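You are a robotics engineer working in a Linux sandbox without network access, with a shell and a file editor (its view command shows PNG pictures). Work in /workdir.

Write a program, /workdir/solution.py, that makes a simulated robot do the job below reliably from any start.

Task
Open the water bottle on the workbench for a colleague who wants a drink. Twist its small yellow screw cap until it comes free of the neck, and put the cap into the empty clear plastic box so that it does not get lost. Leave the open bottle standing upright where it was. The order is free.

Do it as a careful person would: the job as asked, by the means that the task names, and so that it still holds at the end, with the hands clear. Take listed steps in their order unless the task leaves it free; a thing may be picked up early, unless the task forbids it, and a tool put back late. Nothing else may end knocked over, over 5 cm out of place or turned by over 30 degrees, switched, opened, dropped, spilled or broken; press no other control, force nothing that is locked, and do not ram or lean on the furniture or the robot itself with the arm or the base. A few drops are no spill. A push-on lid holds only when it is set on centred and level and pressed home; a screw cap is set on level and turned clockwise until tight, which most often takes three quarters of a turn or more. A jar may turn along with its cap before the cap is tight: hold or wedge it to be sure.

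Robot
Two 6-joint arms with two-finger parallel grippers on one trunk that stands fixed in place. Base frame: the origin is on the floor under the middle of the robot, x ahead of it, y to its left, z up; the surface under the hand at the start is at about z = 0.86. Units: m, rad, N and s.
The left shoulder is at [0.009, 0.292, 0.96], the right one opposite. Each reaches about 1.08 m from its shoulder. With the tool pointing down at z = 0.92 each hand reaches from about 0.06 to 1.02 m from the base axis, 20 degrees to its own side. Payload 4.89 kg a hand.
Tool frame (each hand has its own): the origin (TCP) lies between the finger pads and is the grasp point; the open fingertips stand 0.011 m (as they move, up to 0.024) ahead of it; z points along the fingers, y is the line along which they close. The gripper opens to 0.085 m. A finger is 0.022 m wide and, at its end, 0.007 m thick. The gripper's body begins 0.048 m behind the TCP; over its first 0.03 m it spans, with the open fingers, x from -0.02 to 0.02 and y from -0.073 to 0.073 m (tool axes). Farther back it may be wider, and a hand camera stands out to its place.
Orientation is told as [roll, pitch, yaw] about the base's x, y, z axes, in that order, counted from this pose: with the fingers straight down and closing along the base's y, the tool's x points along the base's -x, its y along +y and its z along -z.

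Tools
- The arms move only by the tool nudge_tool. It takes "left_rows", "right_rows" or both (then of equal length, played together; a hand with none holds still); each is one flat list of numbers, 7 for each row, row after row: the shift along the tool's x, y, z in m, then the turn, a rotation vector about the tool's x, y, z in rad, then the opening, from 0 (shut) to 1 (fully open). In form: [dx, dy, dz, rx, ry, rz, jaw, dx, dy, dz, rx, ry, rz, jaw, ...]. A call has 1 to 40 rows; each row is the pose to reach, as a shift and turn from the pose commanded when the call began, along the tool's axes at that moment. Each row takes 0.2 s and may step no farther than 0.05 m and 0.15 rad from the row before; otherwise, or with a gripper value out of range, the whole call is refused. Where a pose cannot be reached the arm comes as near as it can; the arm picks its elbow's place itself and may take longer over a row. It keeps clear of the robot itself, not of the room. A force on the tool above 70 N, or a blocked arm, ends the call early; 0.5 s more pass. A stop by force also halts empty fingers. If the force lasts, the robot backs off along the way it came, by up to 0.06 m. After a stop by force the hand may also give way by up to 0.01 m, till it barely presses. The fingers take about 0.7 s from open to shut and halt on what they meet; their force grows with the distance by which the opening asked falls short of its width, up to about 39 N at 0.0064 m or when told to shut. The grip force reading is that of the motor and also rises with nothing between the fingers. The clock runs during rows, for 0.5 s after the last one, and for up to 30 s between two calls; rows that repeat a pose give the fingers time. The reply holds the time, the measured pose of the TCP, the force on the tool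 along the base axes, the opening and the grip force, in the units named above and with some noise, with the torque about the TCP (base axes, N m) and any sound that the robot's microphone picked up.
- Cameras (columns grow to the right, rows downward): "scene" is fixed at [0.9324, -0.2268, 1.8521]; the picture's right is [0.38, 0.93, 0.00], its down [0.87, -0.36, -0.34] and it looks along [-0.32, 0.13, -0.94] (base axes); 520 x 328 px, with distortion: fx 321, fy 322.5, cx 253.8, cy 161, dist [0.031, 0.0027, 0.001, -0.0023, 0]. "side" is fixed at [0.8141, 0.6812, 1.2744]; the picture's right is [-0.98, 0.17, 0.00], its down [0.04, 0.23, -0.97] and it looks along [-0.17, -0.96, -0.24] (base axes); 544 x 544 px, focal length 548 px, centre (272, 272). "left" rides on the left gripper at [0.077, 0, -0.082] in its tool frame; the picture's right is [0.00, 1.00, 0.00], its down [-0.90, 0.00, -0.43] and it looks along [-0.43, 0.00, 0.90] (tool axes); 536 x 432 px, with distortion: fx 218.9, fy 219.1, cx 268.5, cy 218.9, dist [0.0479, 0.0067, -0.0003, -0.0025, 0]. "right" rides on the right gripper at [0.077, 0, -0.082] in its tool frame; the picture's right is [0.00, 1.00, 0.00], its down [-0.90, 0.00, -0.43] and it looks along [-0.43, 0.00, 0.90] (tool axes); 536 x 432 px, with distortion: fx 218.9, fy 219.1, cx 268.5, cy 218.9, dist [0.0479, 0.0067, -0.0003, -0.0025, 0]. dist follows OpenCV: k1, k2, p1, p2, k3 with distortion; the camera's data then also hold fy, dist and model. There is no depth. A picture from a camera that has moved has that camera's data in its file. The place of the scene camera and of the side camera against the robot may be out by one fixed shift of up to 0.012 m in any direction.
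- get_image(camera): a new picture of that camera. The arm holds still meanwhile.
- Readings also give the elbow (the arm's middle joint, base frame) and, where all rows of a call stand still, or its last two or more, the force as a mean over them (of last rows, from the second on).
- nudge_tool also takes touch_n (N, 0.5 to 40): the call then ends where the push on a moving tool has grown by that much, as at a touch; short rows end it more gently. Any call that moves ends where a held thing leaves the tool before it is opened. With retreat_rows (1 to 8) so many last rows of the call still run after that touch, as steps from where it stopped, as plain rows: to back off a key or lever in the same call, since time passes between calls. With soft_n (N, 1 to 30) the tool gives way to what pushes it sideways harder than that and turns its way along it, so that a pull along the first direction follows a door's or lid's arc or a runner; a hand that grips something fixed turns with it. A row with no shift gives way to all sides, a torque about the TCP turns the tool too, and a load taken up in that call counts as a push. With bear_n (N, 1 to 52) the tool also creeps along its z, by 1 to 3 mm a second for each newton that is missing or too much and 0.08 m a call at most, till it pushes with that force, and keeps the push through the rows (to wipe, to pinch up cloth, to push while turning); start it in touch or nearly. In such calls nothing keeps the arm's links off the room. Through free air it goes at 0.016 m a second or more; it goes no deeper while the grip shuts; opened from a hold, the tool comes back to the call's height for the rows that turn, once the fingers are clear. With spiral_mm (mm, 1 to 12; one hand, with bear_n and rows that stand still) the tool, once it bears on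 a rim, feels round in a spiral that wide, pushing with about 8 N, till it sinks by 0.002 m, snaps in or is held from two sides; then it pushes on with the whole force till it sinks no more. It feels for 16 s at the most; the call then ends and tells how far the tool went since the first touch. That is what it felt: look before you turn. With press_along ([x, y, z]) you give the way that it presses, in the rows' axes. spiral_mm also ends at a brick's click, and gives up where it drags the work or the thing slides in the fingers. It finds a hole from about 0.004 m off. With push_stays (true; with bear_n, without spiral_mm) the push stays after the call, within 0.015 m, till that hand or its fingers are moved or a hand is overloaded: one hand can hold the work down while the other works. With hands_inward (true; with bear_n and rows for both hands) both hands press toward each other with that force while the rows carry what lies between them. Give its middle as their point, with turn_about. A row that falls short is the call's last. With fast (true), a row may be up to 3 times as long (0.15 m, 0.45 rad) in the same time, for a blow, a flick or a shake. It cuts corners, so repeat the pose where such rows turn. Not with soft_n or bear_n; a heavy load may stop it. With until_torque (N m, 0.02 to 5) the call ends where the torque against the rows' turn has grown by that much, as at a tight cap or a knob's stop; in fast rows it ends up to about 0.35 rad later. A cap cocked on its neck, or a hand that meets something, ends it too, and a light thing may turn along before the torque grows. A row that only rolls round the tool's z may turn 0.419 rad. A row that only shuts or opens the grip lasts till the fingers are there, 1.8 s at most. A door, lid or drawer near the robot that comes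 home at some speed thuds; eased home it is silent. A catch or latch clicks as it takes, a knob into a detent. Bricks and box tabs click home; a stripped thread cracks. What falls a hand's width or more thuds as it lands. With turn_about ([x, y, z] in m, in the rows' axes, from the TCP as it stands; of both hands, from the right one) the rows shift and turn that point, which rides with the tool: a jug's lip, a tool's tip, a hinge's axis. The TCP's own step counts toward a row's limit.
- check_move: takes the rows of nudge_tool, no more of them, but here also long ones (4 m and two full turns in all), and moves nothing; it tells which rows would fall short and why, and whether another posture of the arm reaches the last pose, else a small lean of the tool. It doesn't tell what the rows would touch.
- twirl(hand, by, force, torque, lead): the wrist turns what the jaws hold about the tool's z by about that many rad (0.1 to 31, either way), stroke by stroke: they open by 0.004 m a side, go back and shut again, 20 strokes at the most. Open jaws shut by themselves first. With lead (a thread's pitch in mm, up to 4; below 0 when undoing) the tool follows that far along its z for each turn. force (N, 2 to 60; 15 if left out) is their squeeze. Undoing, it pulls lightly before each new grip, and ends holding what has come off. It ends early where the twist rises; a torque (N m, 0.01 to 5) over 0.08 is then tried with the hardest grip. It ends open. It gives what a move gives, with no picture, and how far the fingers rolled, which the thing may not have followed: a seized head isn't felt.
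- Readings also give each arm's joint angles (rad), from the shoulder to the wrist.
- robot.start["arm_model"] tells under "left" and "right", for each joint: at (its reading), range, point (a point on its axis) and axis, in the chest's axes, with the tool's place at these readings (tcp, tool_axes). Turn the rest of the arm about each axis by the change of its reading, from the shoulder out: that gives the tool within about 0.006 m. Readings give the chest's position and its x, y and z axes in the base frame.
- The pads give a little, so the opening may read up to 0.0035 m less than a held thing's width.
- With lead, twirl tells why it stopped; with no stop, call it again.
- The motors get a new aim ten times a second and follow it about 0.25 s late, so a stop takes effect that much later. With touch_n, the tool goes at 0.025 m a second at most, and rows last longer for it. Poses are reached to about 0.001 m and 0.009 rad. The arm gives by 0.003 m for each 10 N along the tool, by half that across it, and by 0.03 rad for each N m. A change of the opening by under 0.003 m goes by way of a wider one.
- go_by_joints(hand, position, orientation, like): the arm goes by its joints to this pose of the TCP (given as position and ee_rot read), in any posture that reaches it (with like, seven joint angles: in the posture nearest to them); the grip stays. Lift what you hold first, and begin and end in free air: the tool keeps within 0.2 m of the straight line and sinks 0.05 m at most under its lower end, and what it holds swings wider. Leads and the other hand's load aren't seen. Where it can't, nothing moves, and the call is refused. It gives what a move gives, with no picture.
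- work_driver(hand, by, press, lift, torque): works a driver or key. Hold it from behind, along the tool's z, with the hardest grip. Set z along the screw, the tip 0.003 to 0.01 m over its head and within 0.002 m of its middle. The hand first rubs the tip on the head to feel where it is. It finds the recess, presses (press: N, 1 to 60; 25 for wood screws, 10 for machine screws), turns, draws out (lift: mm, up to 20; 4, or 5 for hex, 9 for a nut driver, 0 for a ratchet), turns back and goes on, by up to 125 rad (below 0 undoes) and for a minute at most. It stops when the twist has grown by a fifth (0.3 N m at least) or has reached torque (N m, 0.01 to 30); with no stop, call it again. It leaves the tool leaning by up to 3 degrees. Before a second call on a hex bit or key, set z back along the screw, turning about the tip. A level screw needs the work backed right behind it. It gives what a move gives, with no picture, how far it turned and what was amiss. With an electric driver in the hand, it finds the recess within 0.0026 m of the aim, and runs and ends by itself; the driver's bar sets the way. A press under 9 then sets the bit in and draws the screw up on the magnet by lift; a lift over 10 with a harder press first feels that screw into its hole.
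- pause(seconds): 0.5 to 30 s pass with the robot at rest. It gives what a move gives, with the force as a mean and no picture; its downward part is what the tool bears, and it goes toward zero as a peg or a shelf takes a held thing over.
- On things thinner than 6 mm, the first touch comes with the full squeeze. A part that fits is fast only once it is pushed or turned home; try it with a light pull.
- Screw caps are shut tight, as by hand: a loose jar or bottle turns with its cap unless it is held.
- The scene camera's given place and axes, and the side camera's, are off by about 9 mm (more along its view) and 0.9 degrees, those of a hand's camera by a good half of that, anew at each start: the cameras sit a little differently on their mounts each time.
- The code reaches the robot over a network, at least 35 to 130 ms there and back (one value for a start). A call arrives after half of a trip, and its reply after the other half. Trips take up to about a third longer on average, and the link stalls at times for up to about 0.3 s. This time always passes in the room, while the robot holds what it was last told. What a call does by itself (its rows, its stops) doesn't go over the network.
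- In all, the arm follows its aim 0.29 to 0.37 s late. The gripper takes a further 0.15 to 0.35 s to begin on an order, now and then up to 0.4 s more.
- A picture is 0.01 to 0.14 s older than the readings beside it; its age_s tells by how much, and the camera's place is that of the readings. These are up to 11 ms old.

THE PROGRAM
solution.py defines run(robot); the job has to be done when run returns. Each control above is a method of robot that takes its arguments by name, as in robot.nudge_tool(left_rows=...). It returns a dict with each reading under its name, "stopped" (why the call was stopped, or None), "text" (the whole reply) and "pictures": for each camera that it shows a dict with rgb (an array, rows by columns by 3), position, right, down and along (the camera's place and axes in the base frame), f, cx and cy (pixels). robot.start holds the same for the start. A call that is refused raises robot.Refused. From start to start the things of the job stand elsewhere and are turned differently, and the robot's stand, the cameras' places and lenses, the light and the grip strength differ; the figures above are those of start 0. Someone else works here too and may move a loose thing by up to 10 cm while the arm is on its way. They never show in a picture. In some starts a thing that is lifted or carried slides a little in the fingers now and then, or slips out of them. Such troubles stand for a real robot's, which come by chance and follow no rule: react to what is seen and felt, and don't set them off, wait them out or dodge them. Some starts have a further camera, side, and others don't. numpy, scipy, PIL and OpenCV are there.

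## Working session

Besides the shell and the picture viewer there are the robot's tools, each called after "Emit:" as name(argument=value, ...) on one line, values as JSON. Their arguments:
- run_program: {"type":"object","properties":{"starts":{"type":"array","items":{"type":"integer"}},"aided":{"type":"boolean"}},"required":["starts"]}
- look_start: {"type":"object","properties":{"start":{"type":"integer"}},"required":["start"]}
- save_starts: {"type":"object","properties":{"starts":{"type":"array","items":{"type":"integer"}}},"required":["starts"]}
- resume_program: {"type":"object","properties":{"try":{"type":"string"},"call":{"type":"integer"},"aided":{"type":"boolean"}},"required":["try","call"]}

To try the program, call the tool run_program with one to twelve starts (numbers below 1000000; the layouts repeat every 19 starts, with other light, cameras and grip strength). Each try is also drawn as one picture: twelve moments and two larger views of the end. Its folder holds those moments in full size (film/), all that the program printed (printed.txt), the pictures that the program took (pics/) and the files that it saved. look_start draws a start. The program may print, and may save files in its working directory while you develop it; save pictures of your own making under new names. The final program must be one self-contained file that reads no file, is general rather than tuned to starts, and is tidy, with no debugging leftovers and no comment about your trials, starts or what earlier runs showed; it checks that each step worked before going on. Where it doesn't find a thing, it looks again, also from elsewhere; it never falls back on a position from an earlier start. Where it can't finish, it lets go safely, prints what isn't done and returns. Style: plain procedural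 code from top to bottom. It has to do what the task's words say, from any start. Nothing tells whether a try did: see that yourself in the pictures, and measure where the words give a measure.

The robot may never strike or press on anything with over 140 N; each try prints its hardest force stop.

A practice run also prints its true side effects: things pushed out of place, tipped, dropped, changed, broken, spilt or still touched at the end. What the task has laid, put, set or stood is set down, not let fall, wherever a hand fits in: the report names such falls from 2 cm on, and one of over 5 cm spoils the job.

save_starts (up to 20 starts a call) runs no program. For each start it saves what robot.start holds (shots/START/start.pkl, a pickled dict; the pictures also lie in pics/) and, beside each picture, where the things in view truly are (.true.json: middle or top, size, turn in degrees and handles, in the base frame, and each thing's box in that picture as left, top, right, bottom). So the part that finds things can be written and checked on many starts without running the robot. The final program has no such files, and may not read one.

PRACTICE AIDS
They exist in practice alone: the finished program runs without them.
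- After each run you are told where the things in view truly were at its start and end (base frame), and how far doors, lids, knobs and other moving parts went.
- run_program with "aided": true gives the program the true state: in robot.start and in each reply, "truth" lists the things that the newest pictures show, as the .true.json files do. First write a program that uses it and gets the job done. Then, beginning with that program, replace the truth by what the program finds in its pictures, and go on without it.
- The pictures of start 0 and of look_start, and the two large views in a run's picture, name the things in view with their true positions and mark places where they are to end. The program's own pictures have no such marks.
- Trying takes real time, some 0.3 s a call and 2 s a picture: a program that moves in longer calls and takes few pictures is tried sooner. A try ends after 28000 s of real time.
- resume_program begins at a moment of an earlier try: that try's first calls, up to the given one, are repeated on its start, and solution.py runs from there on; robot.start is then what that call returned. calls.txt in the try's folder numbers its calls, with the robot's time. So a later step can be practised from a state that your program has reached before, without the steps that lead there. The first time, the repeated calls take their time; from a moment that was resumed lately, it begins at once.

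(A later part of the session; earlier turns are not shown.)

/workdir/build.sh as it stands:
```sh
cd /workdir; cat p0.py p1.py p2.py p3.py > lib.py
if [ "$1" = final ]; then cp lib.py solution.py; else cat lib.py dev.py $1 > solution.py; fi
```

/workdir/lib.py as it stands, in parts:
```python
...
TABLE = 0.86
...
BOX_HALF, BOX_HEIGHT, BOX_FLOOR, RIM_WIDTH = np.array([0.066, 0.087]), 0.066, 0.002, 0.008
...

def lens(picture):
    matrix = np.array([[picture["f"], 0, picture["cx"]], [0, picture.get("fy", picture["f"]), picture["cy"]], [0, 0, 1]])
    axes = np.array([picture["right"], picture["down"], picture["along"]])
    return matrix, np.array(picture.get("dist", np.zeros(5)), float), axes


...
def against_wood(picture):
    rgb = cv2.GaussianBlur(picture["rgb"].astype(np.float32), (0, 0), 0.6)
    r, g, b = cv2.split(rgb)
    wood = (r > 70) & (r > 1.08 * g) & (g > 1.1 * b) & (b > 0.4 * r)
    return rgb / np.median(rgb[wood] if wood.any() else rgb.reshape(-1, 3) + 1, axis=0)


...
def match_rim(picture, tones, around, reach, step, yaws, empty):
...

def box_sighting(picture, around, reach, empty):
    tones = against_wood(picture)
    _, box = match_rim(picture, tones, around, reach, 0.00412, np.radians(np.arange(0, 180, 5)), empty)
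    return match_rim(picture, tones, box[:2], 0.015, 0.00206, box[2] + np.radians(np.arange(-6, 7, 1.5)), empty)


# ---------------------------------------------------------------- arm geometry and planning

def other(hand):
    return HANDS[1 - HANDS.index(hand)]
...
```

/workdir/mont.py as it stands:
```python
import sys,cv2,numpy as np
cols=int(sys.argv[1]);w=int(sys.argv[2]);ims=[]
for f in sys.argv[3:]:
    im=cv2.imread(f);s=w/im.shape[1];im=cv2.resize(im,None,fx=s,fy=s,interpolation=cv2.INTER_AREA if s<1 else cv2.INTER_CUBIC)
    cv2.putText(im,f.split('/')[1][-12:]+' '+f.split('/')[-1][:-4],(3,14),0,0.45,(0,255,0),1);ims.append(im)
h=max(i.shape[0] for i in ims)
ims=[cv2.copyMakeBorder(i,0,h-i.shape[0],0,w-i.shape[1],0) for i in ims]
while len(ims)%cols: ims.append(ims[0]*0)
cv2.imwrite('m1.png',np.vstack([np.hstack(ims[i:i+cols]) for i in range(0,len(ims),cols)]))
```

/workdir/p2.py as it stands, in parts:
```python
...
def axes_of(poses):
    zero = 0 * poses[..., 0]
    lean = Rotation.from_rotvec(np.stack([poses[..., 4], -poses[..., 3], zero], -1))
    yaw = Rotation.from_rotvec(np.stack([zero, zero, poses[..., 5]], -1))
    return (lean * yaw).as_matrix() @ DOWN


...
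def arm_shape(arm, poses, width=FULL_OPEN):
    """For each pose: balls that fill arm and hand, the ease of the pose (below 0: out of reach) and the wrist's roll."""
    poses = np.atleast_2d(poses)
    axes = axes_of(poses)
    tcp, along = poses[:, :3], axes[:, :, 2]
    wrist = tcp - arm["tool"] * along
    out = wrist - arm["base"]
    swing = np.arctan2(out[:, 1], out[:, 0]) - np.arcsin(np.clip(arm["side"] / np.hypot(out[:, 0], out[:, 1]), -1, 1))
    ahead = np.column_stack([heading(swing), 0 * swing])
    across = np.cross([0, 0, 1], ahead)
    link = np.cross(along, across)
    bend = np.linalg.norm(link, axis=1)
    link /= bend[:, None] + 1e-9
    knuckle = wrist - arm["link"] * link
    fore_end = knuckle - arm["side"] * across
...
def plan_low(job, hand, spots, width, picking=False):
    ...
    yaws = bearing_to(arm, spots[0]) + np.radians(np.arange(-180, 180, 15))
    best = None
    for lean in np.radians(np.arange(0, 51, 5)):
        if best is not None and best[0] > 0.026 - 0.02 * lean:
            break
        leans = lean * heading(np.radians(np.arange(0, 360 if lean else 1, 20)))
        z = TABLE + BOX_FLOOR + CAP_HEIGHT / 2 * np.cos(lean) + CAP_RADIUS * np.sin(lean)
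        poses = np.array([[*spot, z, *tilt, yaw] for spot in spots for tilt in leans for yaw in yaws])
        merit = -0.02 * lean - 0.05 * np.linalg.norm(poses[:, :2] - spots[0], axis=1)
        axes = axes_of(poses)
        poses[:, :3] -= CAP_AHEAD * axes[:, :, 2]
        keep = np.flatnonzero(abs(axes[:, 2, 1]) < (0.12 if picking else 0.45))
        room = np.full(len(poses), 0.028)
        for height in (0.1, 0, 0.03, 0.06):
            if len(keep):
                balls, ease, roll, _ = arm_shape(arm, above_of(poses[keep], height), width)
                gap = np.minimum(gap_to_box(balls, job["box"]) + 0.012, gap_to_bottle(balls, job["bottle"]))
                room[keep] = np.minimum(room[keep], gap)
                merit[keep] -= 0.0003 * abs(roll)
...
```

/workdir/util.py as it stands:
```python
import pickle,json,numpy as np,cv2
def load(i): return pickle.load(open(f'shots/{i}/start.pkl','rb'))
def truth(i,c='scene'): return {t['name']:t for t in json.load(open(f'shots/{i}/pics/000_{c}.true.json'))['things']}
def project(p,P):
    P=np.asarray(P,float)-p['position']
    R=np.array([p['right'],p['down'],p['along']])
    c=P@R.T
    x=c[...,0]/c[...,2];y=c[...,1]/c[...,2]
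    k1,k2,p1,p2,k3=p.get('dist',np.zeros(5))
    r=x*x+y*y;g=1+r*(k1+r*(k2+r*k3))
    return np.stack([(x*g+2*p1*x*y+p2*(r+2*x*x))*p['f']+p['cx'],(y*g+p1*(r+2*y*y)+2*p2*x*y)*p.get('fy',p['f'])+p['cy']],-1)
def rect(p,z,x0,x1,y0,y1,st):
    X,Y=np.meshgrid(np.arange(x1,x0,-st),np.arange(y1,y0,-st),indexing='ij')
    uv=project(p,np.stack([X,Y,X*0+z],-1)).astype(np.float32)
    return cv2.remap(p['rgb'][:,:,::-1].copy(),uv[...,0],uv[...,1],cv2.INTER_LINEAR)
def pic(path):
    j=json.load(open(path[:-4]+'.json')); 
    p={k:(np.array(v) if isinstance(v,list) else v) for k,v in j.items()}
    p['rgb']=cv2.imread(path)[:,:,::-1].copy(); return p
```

```bash
cd /workdir && sed -n '/> unscrew/,$p' runs/007_start17/log.txt | cut -c1-190 | head -90; echo; sed -n '/> unscrew/,$p' runs/007_start0/log.txt | cut -c1-190
```

```text
> unscrew [right]
t=42.2 look [right]  -> pic 
t=42.2 cap_sightings   -> [[0.9279, [ 0.7354 -0.1237]], [0.3848, [ 0.8739 -0.1503]], [0.3703, [ 0.8181 -0.1496]], [0.3130, [ 0.666  -0.1483]]] 
t=47.3 move [right]  -> None  pos [0.7343, -0.1229, 1.1353] F [-0.4, -0.1, -0.4] open 0.0854
t=49.3 set_jaw [right, 0]  -> 0.0001  pos [0.7342, -0.1229, 1.1353] F [-0.4, 0.6, -0.9] open 0.0001
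t=52.8 move [right] {'touch_n': 3} -> stopped in row 15 (right hand): the force on the tool changed by as much as was asked; the commanded pose now   pos [0.7358, -0.1212, 1.1004] F [1.5, 0.
t=54.0 move [right]  -> None  pos [0.7354, -0.1225, 1.1061] F [1.2, 0.9, 0.0] open 0.0001
t=55.5 set_jaw [right, 0.0480]  -> 0.0480  pos [0.7354, -0.1223, 1.1061] F [-0.3, -0.2, 0.1] open 0.048
t=57.3 move [right] {'touch_n': 6} -> None  pos [0.7348, -0.1233, 1.0877] F [-0.2, -0.7, -0.7] open 0.048
t=59.5 set_jaw [right, 0]  -> 0.0310  pos [0.7348, -0.1234, 1.0879] F [-0.7, 0.4, 0.4] open 0.031
   ! twirl ['fingers rolled: -5.76', 'strokes: 3', 'stopped: it has come off its thread and is still held'] [[0.0, 0.4, 0.0], 0.0596, [0.8, -0.4, 0.2], 0.031]
t=84.5 set_jaw [right, 0]  -> 0.0310  pos [0.7358, -0.1217, 1.0956] F [0.7, -0.2, -1.5] open 0.031
t=87.2 move [right] {'touch_n': 8} -> None  pos [0.7364, -0.1226, 1.137] F [-0.1, -0.2, 1.0] open 0.031
t=87.2 unscrew   -> None 
> leave_bottle []
t=89.1 set_jaw [left, 0.0670]  -> 0.0672  pos [0.7314, -0.1206, 0.9715] F [0.1, 0.4, -0.8] open 0.0672
t=90.6 set_jaw [left, 0.0850]  -> 0.0854  pos [0.7314, -0.1206, 0.9715] F [-0.2, 0.3, 0.4] open 0.0854
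t=92.8 move [left]  -> None  pos [0.6617, -0.0828, 1.0087] F [-0.4, 0.0, 0.3] open 0.0854
t=92.8 look [left]  -> pic 
t=92.8 collar_seen   -> True 
t=95.2 move [left]  -> None  pos [0.6163, -0.0565, 1.1625] F [-0.7, -0.4, -0.2] open 0.0854
t=95.2 leave_bottle   -> True 
t=99.8 move [left]  -> None  pos [0.3814, 0.5041, 1.2719] F [-0.1, -1.1, 0.4] open 0.0854
t=100.9 move [left]  -> None  pos [0.3806, 0.499, 1.2699] F [-0.5, -0.1, 0.5] open 0.0854
t=100.9 look [scene]  -> pic 
t=100.9 box_sighting   -> [0.8333, [ 0.9755 -0.0062  1.5446]] 
t=100.9 box_moved   -> False 
> lay_aside [right]
t=100.9 look [scene]  -> pic 
t=108.2 move [right]  -> None  pos [0.7237, 0.0195, 0.9883] F [-0.3, -0.5, 0.2] open 0.031
t=113.4 move [right] {'touch_n': 4} -> stopped in row 23 (right hand): the force on the tool changed by as much as was asked; the commanded pose now   pos [0.7293, 0.0279, 0.887] F [-0.6, -0
t=115.0 set_jaw [right, 0.0440]  -> 0.0442  pos [0.7293, 0.0279, 0.887] F [0.2, 0.2, 0.2] open 0.0442
t=117.3 move [right]  -> None  pos [0.7236, 0.0189, 0.9889] F [0.2, -0.3, 0.1] open 0.0442
t=117.3 set_down   -> True 
t=117.3 lay_aside   -> [0.73 0.03] 
> find_loose_cap [right, []]
t=117.3 look [right]  -> pic 
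t=117.3 cap_sightings   -> [[0.9755, [0.7298 0.0309]]] 
t=117.3 box_sighting   -> [0.2100, [0.8808 0.1092 0.0524]] 
t=117.3 box_moved   -> None 
t=117.3 find_loose_cap   -> [0.7298 0.0309] 
> pick_up [[0.7298 0.0309]]
t=124.4 move [right]  -> None  pos [0.3827, -0.4971, 1.2718] F [-0.7, -0.2, -0.1] open 0.0442
t=125.5 move [right]  -> None  pos [0.3804, -0.5007, 1.2696] F [0.0, 0.5, 0.5] open 0.0442
t=126.9 set_jaw [left, 0.0580]  -> 0.0583  pos [0.3806, 0.4991, 1.2699] F [1.6, 0.6, 0.2] open 0.0583
t=131.7 move [left]  -> None  pos [0.7305, 0.0303, 0.9859] F [0.1, -0.9, 0.3] open 0.0583
t=131.7 look [left]  -> pic 
t=131.7 box_sighting   -> [0.3405, [ 0.9095 -0.0078  1.6319]] 
t=131.7 box_moved   -> None 
t=131.7 cap_sightings   -> [[0.9458, [0.74   0.0298]], [0.3118, [ 0.7406 -0.2561]]] 
t=133.0 move [left]  -> None  pos [0.74, 0.0296, 0.9861] F [-0.2, -0.7, -0.4] open 0.0583
t=133.0 look [left]  -> pic 
t=133.0 box_sighting   -> [0.3667, [ 0.9157 -0.0073  1.6319]] 
t=133.0 box_moved   -> None 
t=133.0 cap_sightings   -> [[0.9567, [0.7397 0.0303]], [0.4538, [ 0.8967 -0.2682]]] 
t=134.3 move [left]  -> None  pos [0.739, 0.0294, 0.9862] F [-0.3, 0.6, -0.3] open 0.0583
t=139.6 move [left] {'touch_n': 4} -> stopped in row 24 (left hand): the force on the tool changed by as much as was asked; the commanded pose now l  pos [0.7404, 0.0321, 0.8793] F [-0.5, -0
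t=140.7 move [left]  -> None  pos [0.7388, 0.0303, 0.8846] F [0.3, 0.6, -0.7] open 0.0583
t=143.0 set_jaw [left, 0]  -> 0.0314  pos [0.7388, 0.0303, 0.8847] F [0.4, 0.3, -0.2] open 0.0314
t=145.3 move [left]  -> None  pos [0.7399, 0.0311, 0.9875] F [0.6, -0.1, 0.4] open 0.0314
t=145.3 pick_up   -> left 
t=145.3 look [scene]  -> pic 
t=145.3 box_sighting   -> [0.9982, [ 0.9776 -0.0062  1.5446]] 
t=145.3 box_moved   -> False 
> put_in_box [left]
t=151.0 move [left]  -> None  pos [0.9678, 0.0163, 0.991] F [0.9, 0.0, 0.5] open 0.0314
t=151.0 look [left]  -> pic 
t=151.0 box_sighting   -> [0.4564, [ 0.9838 -0.0185  1.5708]] 
t=151.0 box_moved   -> None 
> find_box []
t=151.0 look [scene]  -> pic 
t=151.0 box_sighting   -> [0.2556, [ 0.9754 -0.0412  1.597 ]] 
t=151.0 look [left]  -> pic 
t=151.0 box_sighting   -> [0.4471, [ 0.9837 -0.0185  1.5708]] 
t=151.0 look [right]  -> pic 
t=151.0 box_sighting   -> [0.1819, [ 0.4502 -0.1854  0.    ]] 
t=157.5 move [left]  -> None  pos [0.38, 0.4974, 1.2708] F [0.4, -0.1, -0.1] open 0.0314
t=158.7 move [left]  -> None  pos [0.3807, 0.5004, 1.2698] F [-0.5, -0.4, 0.4] open 0.0314
t=158.7 look [scene]  -> pic 
t=158.7 box_sighting   -> [0.9923, [ 0.9755 -0.0062  1.5446]] 
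t=158.7 find_box   -> None 
t=165.2 move [left]  -> None  pos [0.9686, 0.0144, 0.9919] F [0.1, 0.2, -0.1] open 0.0314
t=166.4 move [left]  -> None  pos [0.9679, 0.0165, 0.9898] F [-0.5, 0.4, 0.6] open 0.0314
t=166.4 look [left]  -> pic 
t=166.4 box_sighting   -> [0.4368, [ 0.9838 -0.0185  1.5708]] 
t=166.4 box_moved   -> None 
> find_box []
t=166.4 look [scene]  -> pic 
t=166.4 box_sighting   -> [0.2588, [ 0.9754 -0.0412  1.597 ]] 
t=166.4 look [left]  -> pic 

> unscrew [right]
t=42.4 look [right]  -> pic 
t=42.4 cap_sightings   -> [[0.9465, [ 0.8408 -0.1802]], [0.3847, [ 0.9195 -0.1834]], [0.3811, [ 0.9758 -0.1838]]] 
t=47.5 move [right]  -> None  pos [0.8402, -0.1799, 1.1154] F [-0.6, -0.5, 0.0] open 0.085
t=49.6 set_jaw [right, 0]  -> 0.0002  pos [0.8401, -0.1798, 1.1155] F [0.0, 0.2, -0.5] open 0.0002
t=51.9 move [right] {'touch_n': 3} -> stopped in row 8 (right hand): the force on the tool changed by as much as was asked; the commanded pose now l  pos [0.8408, -0.1801, 1.1004] F [0.1, -0
t=53.1 move [right]  -> None  pos [0.8409, -0.18, 1.1065] F [0.0, -0.5, 0.1] open 0.0002
t=54.7 set_jaw [right, 0.0480]  -> 0.0485  pos [0.8405, -0.1797, 1.1062] F [0.5, 0.2, 0.0] open 0.0485
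t=56.5 move [right] {'touch_n': 6} -> None  pos [0.8403, -0.1795, 1.088] F [-0.7, 0.1, 0.0] open 0.0485
t=58.6 set_jaw [right, 0]  -> 0.0312  pos [0.8403, -0.1794, 1.0882] F [-0.2, -0.1, 0.3] open 0.0312
   ! twirl ['fingers rolled: -5.76', 'strokes: 3', 'stopped: it has come off its thread and is still held'] [[0.1, 0.0, 0.0], 0.0581, [0.9, -0.1, -0.3], 0.0312]
t=83.5 set_jaw [right, 0]  -> 0.0312  pos [0.841, -0.179, 1.0964] F [-0.3, -0.8, -0.6] open 0.0312
t=85.2 move [right] {'touch_n': 8} -> None  pos [0.841, -0.1789, 1.1162] F [-0.8, 1.1, -0.6] open 0.0312
t=85.2 unscrew   -> None 
> leave_bottle []
t=87.1 set_jaw [left, 0.0670]  -> 0.0671  pos [0.8374, -0.1777, 0.9717] F [0.2, -0.7, 0.1] open 0.0671
t=88.7 set_jaw [left, 0.0850]  -> 0.0853  pos [0.8374, -0.1777, 0.9717] F [0.4, -0.2, 0.8] open 0.0853
t=90.9 move [left]  -> None  pos [0.7687, -0.1412, 1.0077] F [-0.3, 1.1, 0.9] open 0.0853
t=90.9 look [left]  -> pic 
t=90.9 collar_seen   -> True 
t=93.5 move [left]  -> None  pos [0.7199, -0.1175, 1.1636] F [-0.3, -1.1, -0.8] open 0.0853
t=93.5 leave_bottle   -> True 
t=98.7 move [left]  -> None  pos [0.3785, 0.4994, 1.2722] F [0.1, 0.3, 0.1] open 0.0853
t=99.9 move [left]  -> None  pos [0.3807, 0.5003, 1.2699] F [0.2, 0.1, 0.1] open 0.0853
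t=99.9 look [scene]  -> pic 
t=99.9 box_sighting   -> [1.0000, [ 0.8972 -0.0167  2.5918]] 
t=99.9 box_moved   -> False 
> lay_aside [right]
t=99.9 look [scene]  -> pic 
t=106.8 move [right]  -> None  pos [0.7585, 0.0596, 0.9858] F [0.4, -0.5, -0.1] open 0.0312
t=112.1 move [right] {'touch_n': 4} -> stopped in row 23 (right hand): the force on the tool changed by as much as was asked; the commanded pose now   pos [0.7613, 0.0597, 0.885] F [-0.3, 0.
t=113.5 set_jaw [right, 0.0440]  -> 0.0443  pos [0.7613, 0.0597, 0.885] F [-1.2, -0.2, 0.6] open 0.0443
t=115.8 move [right]  -> None  pos [0.7602, 0.0613, 0.9857] F [-0.5, 0.5, -0.1] open 0.0443
t=115.8 set_down   -> True 
t=115.8 lay_aside   -> [0.76 0.06] 
> find_loose_cap [right, []]
t=115.8 look [right]  -> pic 
t=115.8 cap_sightings   -> [[0.9666, [0.7586 0.0598]]] 
t=115.8 box_sighting   -> [0.5125, [ 0.9146 -0.0196  2.5918]] 
t=115.8 box_moved   -> None 
t=115.8 find_loose_cap   -> [0.7586 0.0598] 
> pick_up [[0.7586 0.0598]]
t=122.5 move [right]  -> None  pos [0.38, -0.5007, 1.2703] F [0.1, -0.1, 0.3] open 0.0443
t=124.2 set_jaw [left, 0.0580]  -> 0.0579  pos [0.3807, 0.5003, 1.2699] F [-0.5, -1.2, -0.3] open 0.0579
t=129.0 move [left]  -> None  pos [0.7574, 0.0602, 0.985] F [-0.1, -0.2, 0.3] open 0.0579
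t=129.0 look [left]  -> pic 
t=129.0 box_sighting   -> [0.2713, [0.8283 0.0636 2.4609]] 
t=129.0 box_moved   -> None 
t=129.0 cap_sightings   -> [[0.9619, [0.7614 0.0602]], [0.3641, [ 0.8297 -0.2609]]] 
t=130.4 move [left]  -> None  pos [0.7619, 0.0605, 0.9864] F [-1.2, 0.2, 0.1] open 0.0579
t=135.8 move [left] {'touch_n': 4} -> stopped in row 24 (left hand): the force on the tool changed by as much as was asked; the commanded pose now l  pos [0.7622, 0.0595, 0.8792] F [-0.2, 0.
t=137.0 move [left]  -> None  pos [0.7616, 0.0601, 0.8845] F [0.6, -0.2, 0.4] open 0.0579
t=138.6 set_jaw [left, 0]  -> 0.0317  pos [0.7615, 0.0601, 0.8845] F [-0.9, -0.3, 0.7] open 0.0317
t=141.0 move [left]  -> None  pos [0.7616, 0.0611, 0.986] F [0.2, 0.5, 1.3] open 0.0317
t=141.0 pick_up   -> left 
t=141.0 look [scene]  -> pic 
t=141.0 box_sighting   -> [1.0000, [ 0.899  -0.0177  2.5918]] 
t=141.0 box_moved   -> False 
> put_in_box [left]
t=144.4 move [left]  -> None  pos [0.8834, -0.0062, 0.9896] F [-0.3, -0.9, -0.3] open 0.0317
t=144.4 look [left]  -> pic 
t=144.4 box_sighting   -> [0.7448, [ 0.9138 -0.0168  2.5918]] 
t=144.4 box_moved   -> True 
t=146.1 move [left]  -> None  pos [0.9004, -0.0055, 0.9893] F [0.6, 0.4, -0.3] open 0.0317
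t=146.1 look [left]  -> pic 
t=146.1 box_sighting   -> [0.7569, [ 0.9138 -0.0168  2.5918]] 
t=146.1 box_moved   -> False 
t=151.3 move [left] {'touch_n': 4} -> stopped in row 22 (left hand): the force on the tool changed by as much as was asked; the commanded pose now l  pos [0.9107, -0.0134, 0.8916] F [-0.8, 0
t=152.9 set_jaw [left, 0.0440]  -> 0.0441  pos [0.9107, -0.0134, 0.8915] F [0.1, 0.1, -0.4] open 0.0441
t=155.3 move [left]  -> None  pos [0.9001, -0.0053, 0.9881] F [-0.5, -1.0, -0.2] open 0.0441
t=155.3 set_down   -> True 
t=155.3 put_in_box   -> True 
> find_loose_cap [left, []]
t=155.3 look [left]  -> pic 
t=155.3 cap_sightings   -> [[0.9731, [ 0.919  -0.0186]]] 
t=155.3 box_sighting   -> [0.8559, [ 0.9138 -0.0168  2.5918]] 
t=155.3 box_moved   -> False 
t=155.3 find_loose_cap   -> [ 0.919  -0.0186] 
> let_go []
t=156.9 set_jaw [left, 0.0580]  -> 0.0582  pos [0.9, -0.0053, 0.9882] F [0.1, -0.2, -0.4] open 0.0582
t=158.3 set_jaw [right, 0.0580]  -> 0.0586  pos [0.3801, -0.5011, 1.2703] F [-0.3, 0.5, 0.4] open 0.0586
t=163.9 move [left]  -> None  pos [0.3794, 0.5019, 1.267] F [0.6, -0.4, 0.9] open 0.0582
t=165.1 move [left]  -> None  pos [0.3799, 0.5003, 1.2702] F [-0.1, 0.1, -0.1] open 0.0582
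t=165.1 let_go   -> None 
```

```bash
cd /workdir && ls runs/007_start17/pics | grep png | sed -n 15,34p | tr '\n' ' '; ls runs/007_start18/pics | grep png | tail -5; ls runs/007_start0/pics | grep png | tail -5; grep box_sighting runs/007_start{18,1,2,4}/log.txt | cut -c1-120
```

```text
028_right.png 031_right.png 050_left.png 056_scene.png 057_scene.png 064_right.png 071_left.png 073_left.png 080_scene.png 082_left.png 083_scene.png 084_left.png 085_right.png 088_scene.png 091_left.png 092_scene.png 093_left.png 094_right.png 097_scene.png 100_left.png 050_right.png
054_scene.png
057_left.png
059_left.png
064_left.png
066_left.png
074_scene.png
076_left.png
078_left.png
083_left.png
runs/007_start18/log.txt:t=0.0 box_sighting   -> [0.9799, [0.974  0.078  0.0611]] 
runs/007_start18/log.txt:t=33.9 box_sighting   -> [0.9798, [0.974  0.078  0.0611]] 
runs/007_start18/log.txt:t=100.6 box_sighting   -> [0.9812, [0.974  0.078  0.0611]] 
runs/007_start18/log.txt:t=108.7 box_sighting   -> [0.6361, [0.9864 0.0907 0.0785]] 
runs/007_start18/log.txt:t=110.6 box_sighting   -> [0.7130, [0.9842 0.0928 0.0524]] 
runs/007_start18/log.txt:t=119.3 box_sighting   -> [0.7622, [0.9823 0.0907 0.0524]] 
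runs/007_start1/log.txt:t=0.0 box_sighting   -> [1.0000, [0.9343 0.0412 1.5184]] 
runs/007_start1/log.txt:t=31.4 box_sighting   -> [1.0000, [0.9343 0.0412 1.5184]] 
runs/007_start1/log.txt:t=98.1 box_sighting   -> [1.0000, [0.9343 0.0412 1.5184]] 
runs/007_start1/log.txt:t=106.7 box_sighting   -> [0.7660, [0.9218 0.0597 1.5184]] 
runs/007_start1/log.txt:t=111.5 box_sighting   -> [0.7647, [0.9216 0.0577 1.5097]] 
runs/007_start1/log.txt:t=120.4 box_sighting   -> [0.8434, [0.9216 0.0577 1.5097]] 
runs/007_start2/log.txt:t=0.0 box_sighting   -> [0.3533, [0.615  0.0639 0.    ]] 
runs/007_start2/log.txt:t=0.0 box_sighting   -> [0.9826, [0.5319 0.0496 0.0873]] 
runs/007_start2/log.txt:t=29.6 box_sighting   -> [0.9597, [0.5557 0.0621 0.0611]] 
runs/007_start2/log.txt:t=96.0 box_sighting   -> [0.9520, [0.5557 0.0621 0.0611]] 
runs/007_start2/log.txt:t=101.7 box_sighting   -> [0.7244, [0.5336 0.0539 0.0873]] 
runs/007_start2/log.txt:t=101.7 box_sighting   -> [0.7221, [0.5336 0.0539 0.0873]] 
runs/007_start2/log.txt:t=110.7 box_sighting   -> [0.7107, [0.5336 0.0539 0.0873]] 
runs/007_start4/log.txt:t=0.0 box_sighting   -> [0.9934, [ 0.8754 -0.0974  1.2217]] 
runs/007_start4/log.txt:t=29.5 box_sighting   -> [0.9921, [ 0.8754 -0.0974  1.2217]] 
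runs/007_start4/log.txt:t=96.5 box_sighting   -> [0.9924, [ 0.8754 -0.0974  1.2217]] 
runs/007_start4/log.txt:t=102.4 box_sighting   -> [0.8610, [ 0.8633 -0.0886  1.2217]] 
runs/007_start4/log.txt:t=103.7 box_sighting   -> [0.8713, [ 0.8633 -0.0886  1.2217]] 
runs/007_start4/log.txt:t=112.4 box_sighting   -> [0.8323, [ 0.8633 -0.0886  1.2217]] 
```

```bash
cd /workdir && python3 mont.py 3 536 runs/007_start17/pics/{082_left,071_left,080_scene}.png runs/007_start18/pics/{057_left,064_left}.png runs/007_start0/pics/078_left.png
```

```text
(no output)
```

View /workdir/m1.png

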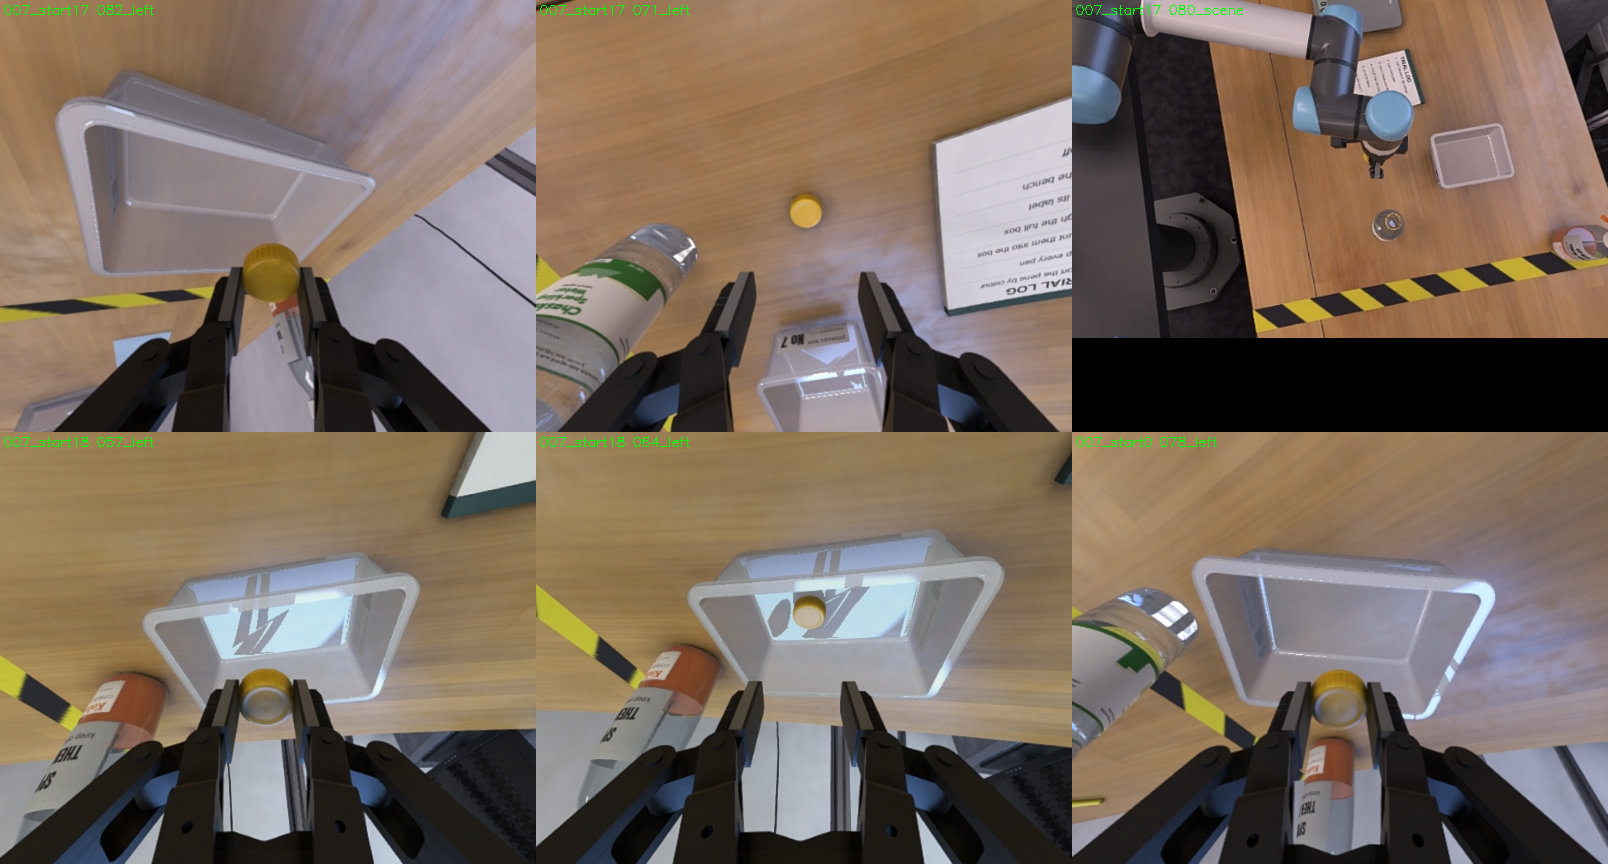

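```bash
cd /workdir && python3 - <<'E'
from util import *
np.set_printoptions(precision=3,suppress=True)
names=set()
for i in range(19):
    al={}
    for k in (i,i+19,i+38):
        for c in ('scene','left','right','side'):
            try: al.update(truth(k,c))
            except Exception: pass
    names|=set(al)
    print(i,[(n,np.array(t.get('centre',t.get('top')))) for n,t in al.items() if n not in('lid',)])
print(names)
E
python3 mont.py 4 400 shots/{0,1,3,5,7,8,10,11,15,17,18,4}/pics/000_scene.png
```

```text
0 [('water bottle', array([ 0.841, -0.179,  0.966])), ('plastic box', array([ 0.913, -0.017,  0.893]))]
1 [('water bottle', array([ 0.687, -0.011,  0.966])), ('plastic box', array([0.922, 0.058, 0.893]))]
2 [('water bottle', array([ 0.545, -0.199,  0.966])), ('plastic box', array([0.534, 0.053, 0.893]))]
3 [('water bottle', array([0.297, 0.002, 0.966])), ('plastic box', array([0.913, 0.097, 0.893])), ('notepad', array([0.6  , 0.48 , 0.864]))]
4 [('water bottle', array([ 0.515, -0.083,  0.966])), ('plastic box', array([ 0.866, -0.088,  0.893]))]
5 [('water bottle', array([ 0.598, -0.128,  0.966])), ('plastic box', array([0.935, 0.03 , 0.893]))]
6 [('water bottle', array([ 0.516, -0.065,  0.966])), ('plastic box', array([ 0.728, -0.147,  0.893]))]
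7 [('water bottle', array([0.594, 0.02 , 0.966])), ('plastic box', array([ 0.919, -0.173,  0.893]))]
8 [('water bottle', array([ 0.474, -0.148,  0.966])), ('plastic box', array([ 0.858, -0.13 ,  0.893]))]
9 [('water bottle', array([0.518, 0.186, 0.966])), ('plastic box', array([ 0.611, -0.056,  0.893])), ('kitchen scale tare button', array([0.657, 0.408, 0.879]))]
10 [('water bottle', array([0.644, 0.044, 0.966])), ('plastic box', array([ 0.917, -0.151,  0.893])), ('kitchen scale tare button', array([0.757, 0.458, 0.879]))]
11 [('water bottle', array([ 0.566, -0.123,  0.966])), ('plastic box', array([ 0.805, -0.185,  0.893]))]
12 [('water bottle', array([ 0.578, -0.072,  0.966])), ('plastic box', array([0.68 , 0.082, 0.893]))]
13 [('water bottle', array([ 0.579, -0.16 ,  0.966])), ('plastic box', array([ 0.746, -0.162,  0.893]))]
14 [('water bottle', array([ 0.54 , -0.124,  0.966])), ('plastic box', array([ 0.702, -0.114,  0.893]))]
15 [('water bottle', array([ 0.547, -0.081,  0.966])), ('plastic box', array([ 0.887, -0.04 ,  0.893]))]
16 [('water bottle', array([ 0.509, -0.164,  0.966])), ('plastic box', array([0.509, 0.243, 0.893])), ('spray head', array([ 0.906, -0.087,  0.988]))]
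17 [('water bottle', array([ 0.736, -0.122,  0.966])), ('plastic box', array([ 0.969, -0.004,  0.893]))]
18 [('water bottle', array([0.508, 0.195, 0.966])), ('plastic box', array([0.987, 0.091, 0.893]))]
{'kitchen scale tare button', 'water bottle', 'notepad', 'plastic box', 'spray head', 'lid'}
```

View /workdir/m1.png

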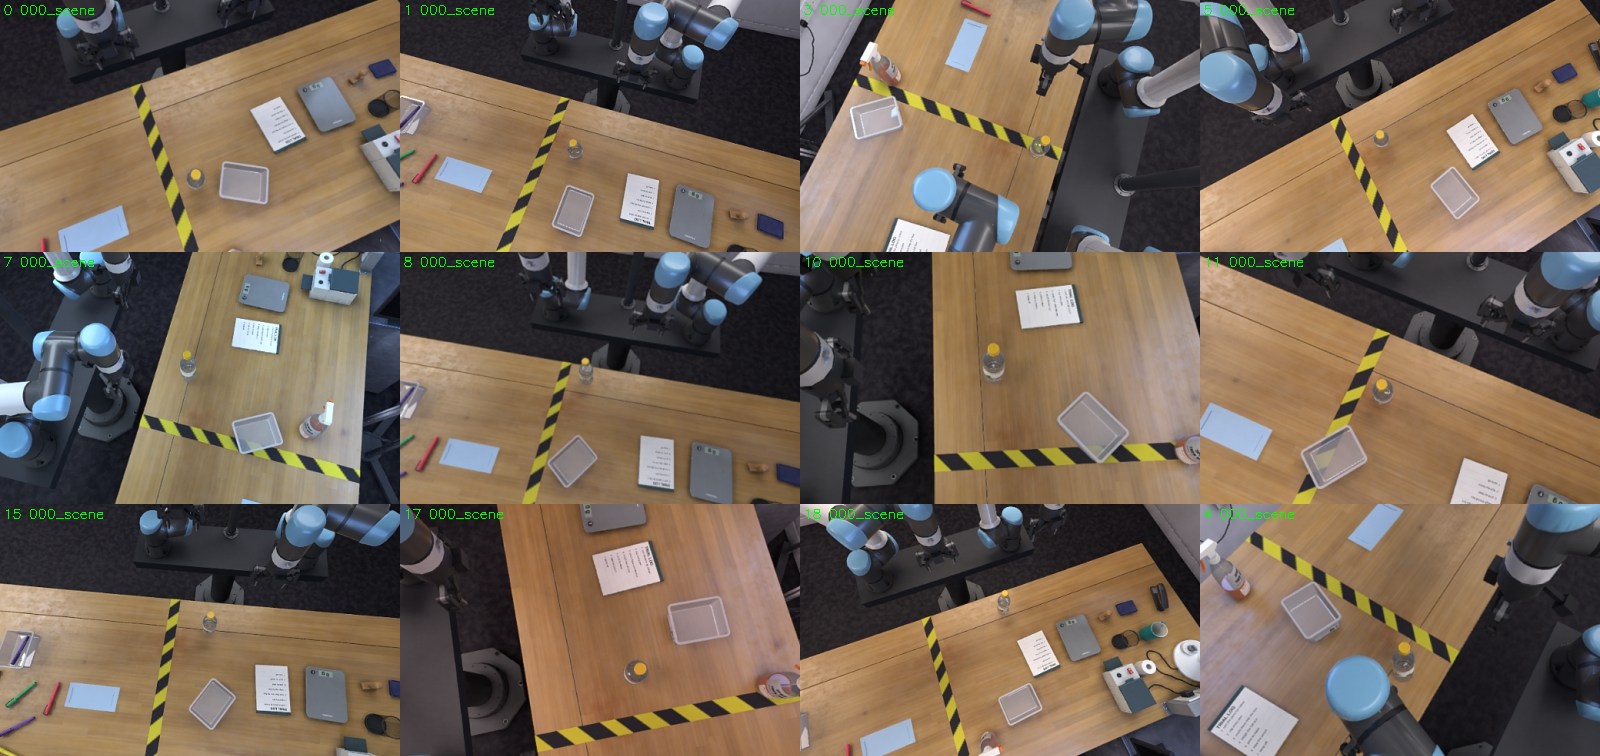

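```bash
cd /workdir && python3 - <<'E'
s=open('p1.py').read()
old=s[s.index("def box_sighting"):]
new='''def box_sighting(picture, around, reach, empty):
    """The best match for the box's rim: (score, [x, y, yaw]). The camera may sit a little nearer or farther than told."""
    tones = against_wood(picture)
    _, box = match_rim(picture, tones, around, reach, 0.00412, np.radians(np.arange(0, 180, 5)), empty)
    sight = unit(np.array([*box[:2], TABLE + BOX_HEIGHT]) - picture["position"])
    yaws = box[2] + np.radians(np.arange(-6, 7, 1.5))
    return max((match_rim({**picture, "position": picture["position"] + nearer * sight}, tones, box[:2], 0.015, 0.00206, yaws, empty)
                for nearer in (0, -0.005, 0.005, -0.01, 0.01)), key=lambda match: match[0])
'''
s=s.replace(old,new)
s=s.replace('''def lens(picture):''','''def unit(vector):
    return vector / np.linalg.norm(vector)


def lens(picture):''')
open('p1.py','w').write(s)
s=open('p2.py').read()
s=s.replace('''        merit = -0.02 * lean - 0.05 * np.linalg.norm(poses[:, :2] - spots[0], axis=1)
        axes = axes_of(poses)
''','''        axes = axes_of(poses)
        camera_low = np.maximum(-axes[:, 2, 0], 0)
        merit = -0.02 * lean - 0.02 * camera_low - 0.05 * np.linalg.norm(poses[:, :2] - spots[0], axis=1)
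''')
open('p2.py','w').write(s)
E
sh build.sh; python3 - <<'E'
import sys; sys.path.insert(0,'/workdir')
from util import *
import lib,time
np.set_printoptions(precision=4,suppress=True)
for f,b in (('runs/007_start17/pics/082_left.png',[.969,-.004]),('runs/007_start17/pics/071_left.png',[.969,-.004]),('runs/007_start18/pics/057_left.png',[.987,.091]),('runs/007_start18/pics/064_left.png',[.987,.091]),('runs/007_start0/pics/078_left.png',[.913,-.017])):
    t=time.time();s,box=lib.box_sighting(pic(f),np.array(b),0.15,False);print(f,s,box[:2]-b,np.degrees(box[2]),time.time()-t)
import glob
for st,b in ((2,[.534,.053]),(0,[.913,-.017]),(17,[.969,-.004]),(1,[.922,.058]),(4,[.866,-.088]),(18,[.987,.091])):
  for f in sorted(glob.glob(f'runs/007_start{st}/pics/0[01]*t.png'))[2:8]:
    s,box=lib.box_sighting(pic(f),np.array(b),0.15,False);print(f,round(s,2),box[:2]-b,np.degrees(box[2]))
E
cat tplan.py
```

```text
runs/007_start17/pics/082_left.png 0.8697629 [ 0.0041 -0.0144] 88.5 0.07685065269470215
runs/007_start17/pics/071_left.png 0.33924124 [-0.0596 -0.0009] 90.5 0.08121347427368164
runs/007_start18/pics/057_left.png 0.6317018 [ 0.0001 -0.0018] 3.0000000000000004 0.07704997062683105
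runs/007_start18/pics/064_left.png 0.7869242 [-0.0021  0.0001] 3.0000000000000004 0.06848788261413574
runs/007_start0/pics/078_left.png 0.780544 [0. 0.] 150.0 0.06871891021728516
runs/007_start2/pics/003_left.png 0.99 [-0.0019 -0.0022] 5.0
runs/007_start2/pics/007_left.png 0.29 [ 0.0017 -0.0102] 6.999999999999999
runs/007_start2/pics/011_left.png 1.0 [ 0.0026 -0.006 ] 5.0
runs/007_start2/pics/013_left.png 0.93 [ 0.0029 -0.0101] 5.0
runs/007_start2/pics/016_left.png 0.25 [-0.0098 -0.154 ] 94.5
runs/007_start2/pics/018_left.png 0.84 [-0.0012 -0.0084] 6.5
runs/007_start0/pics/006_right.png 0.83 [-0.0031 -0.0054] 150.0
runs/007_start0/pics/009_right.png 1.0 [0.0067 0.0033] 148.5
runs/007_start0/pics/011_right.png 0.85 [ 0.0015 -0.0056] 148.5
runs/007_start0/pics/014_right.png 1.0 [-0.0056 -0.0015] 148.5
runs/007_start0/pics/016_right.png 0.31 [-0.0036  0.0021] 150.0
runs/007_start17/pics/007_right.png 0.69 [-0.0041 -0.0021] 90.0
runs/007_start17/pics/010_right.png 0.42 [-0.0597 -0.0021] 90.0
runs/007_start17/pics/012_right.png 0.5 [-0.002  -0.0021] 91.5
runs/007_start17/pics/015_right.png 0.7 [-0.0062 -0.0001] 91.5
runs/007_start17/pics/017_right.png 0.23 [-0.038  -0.1112] 58.5
runs/007_start1/pics/007_left.png 0.69 [-0.0063 -0.0015] 85.0
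runs/007_start1/pics/011_left.png 0.49 [-0.0188 -0.0025] 86.5
runs/007_start1/pics/013_left.png 0.91 [-0.0021 -0.0083] 87.0
runs/007_start1/pics/016_left.png 0.8 [-0.0039  0.0024] 86.5
runs/007_start1/pics/018_left.png 0.21 [-0.145  -0.0352] 21.5
runs/007_start4/pics/006_right.png 0.74 [-0.0111 -0.0003] 70.0
runs/007_start4/pics/009_right.png 0.05 [-0.1195  0.0927] 90.0
runs/007_start4/pics/011_right.png 0.52 [-0.0099 -0.002 ] 68.0
runs/007_start4/pics/014_right.png 0.45 [-0.0077  0.0028] 66.99999999999999
runs/007_start4/pics/016_right.png 0.13 [-0.1105 -0.0578] 20.0
runs/007_start18/pics/007_left.png 0.3 [-0.0062 -0.0062] 0.0
runs/007_start18/pics/011_left.png 0.04 [-0.1557  0.0215] 34.5
runs/007_start18/pics/013_left.png 0.27 [-0.1463 -0.0007] 98.5
runs/007_start18/pics/016_left.png 0.22 [-0.0084 -0.0017] 4.5
runs/007_start18/pics/018_left.png 0.02 [-0.1438  0.0504] 122.99999999999999
from util import load,truth
from lib import *
import time
np.set_printoptions(precision=3,suppress=True,linewidth=200)
for i in range(19):
    s=load(i);t=truth(i)
    job=dict(arms={h:arm_sizes(s,h) for h in HANDS},bottle=np.array(t['lid']['centre'][:2]),box=np.array(t['plastic box']['centre'][:2]+[np.radians(t['plastic box']['yaw'])]),widths={h:0.085 for h in HANDS})
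    t0=time.time()
    tw,hover,b=choose_hands(job);ho=other(tw)
    t1=time.time()-t0
    m=plan_hold(job,ho,hover)[0]
    low=plan_low(job,tw,spots_in(job['box']),0.044)
    A=job['arms']
    r1=plan_route(job,ho,PARK[ho],within_roll(A[ho],hold_way(job['bottle'],b)[0]),arm_shape(A[tw],hover)[0][0])
    txt=''
    if low:
        p=low[1];balls,e,roll,_=arm_shape(A[tw],p,0.044)
        job['widths'][tw]=0.032
        r2=plan_route(job,tw,hover+[0,0,0,0,0,2.4],within_roll(A[tw],above_of(p,0.1)),arm_shape(A[ho],PARK[ho])[0][0])
        txt='low %.3f lean %d roll %.1f off %.3f gapbox %.3f gapbottle %.3f route %s'%(low[0],np.degrees(np.hypot(p[3],p[4])),roll[0],np.linalg.norm(p[:2]-job['box'][:2]),gap_to_box(balls,job['box'])[0],gap_to_bottle(balls,job['bottle'])[0],r2 and len(r2))
    print(i,tw,'hover %.3f bearing %d merit %.3f route %s'%(hover[2],np.degrees(b),m,r1 and len(r1)),txt,'t %.1f %.1f'%(t1,time.time()-t0))
print(arm_shape(A['left'],np.array([0.5,0.2,1.2,0,0,1.0]))[2:])
```

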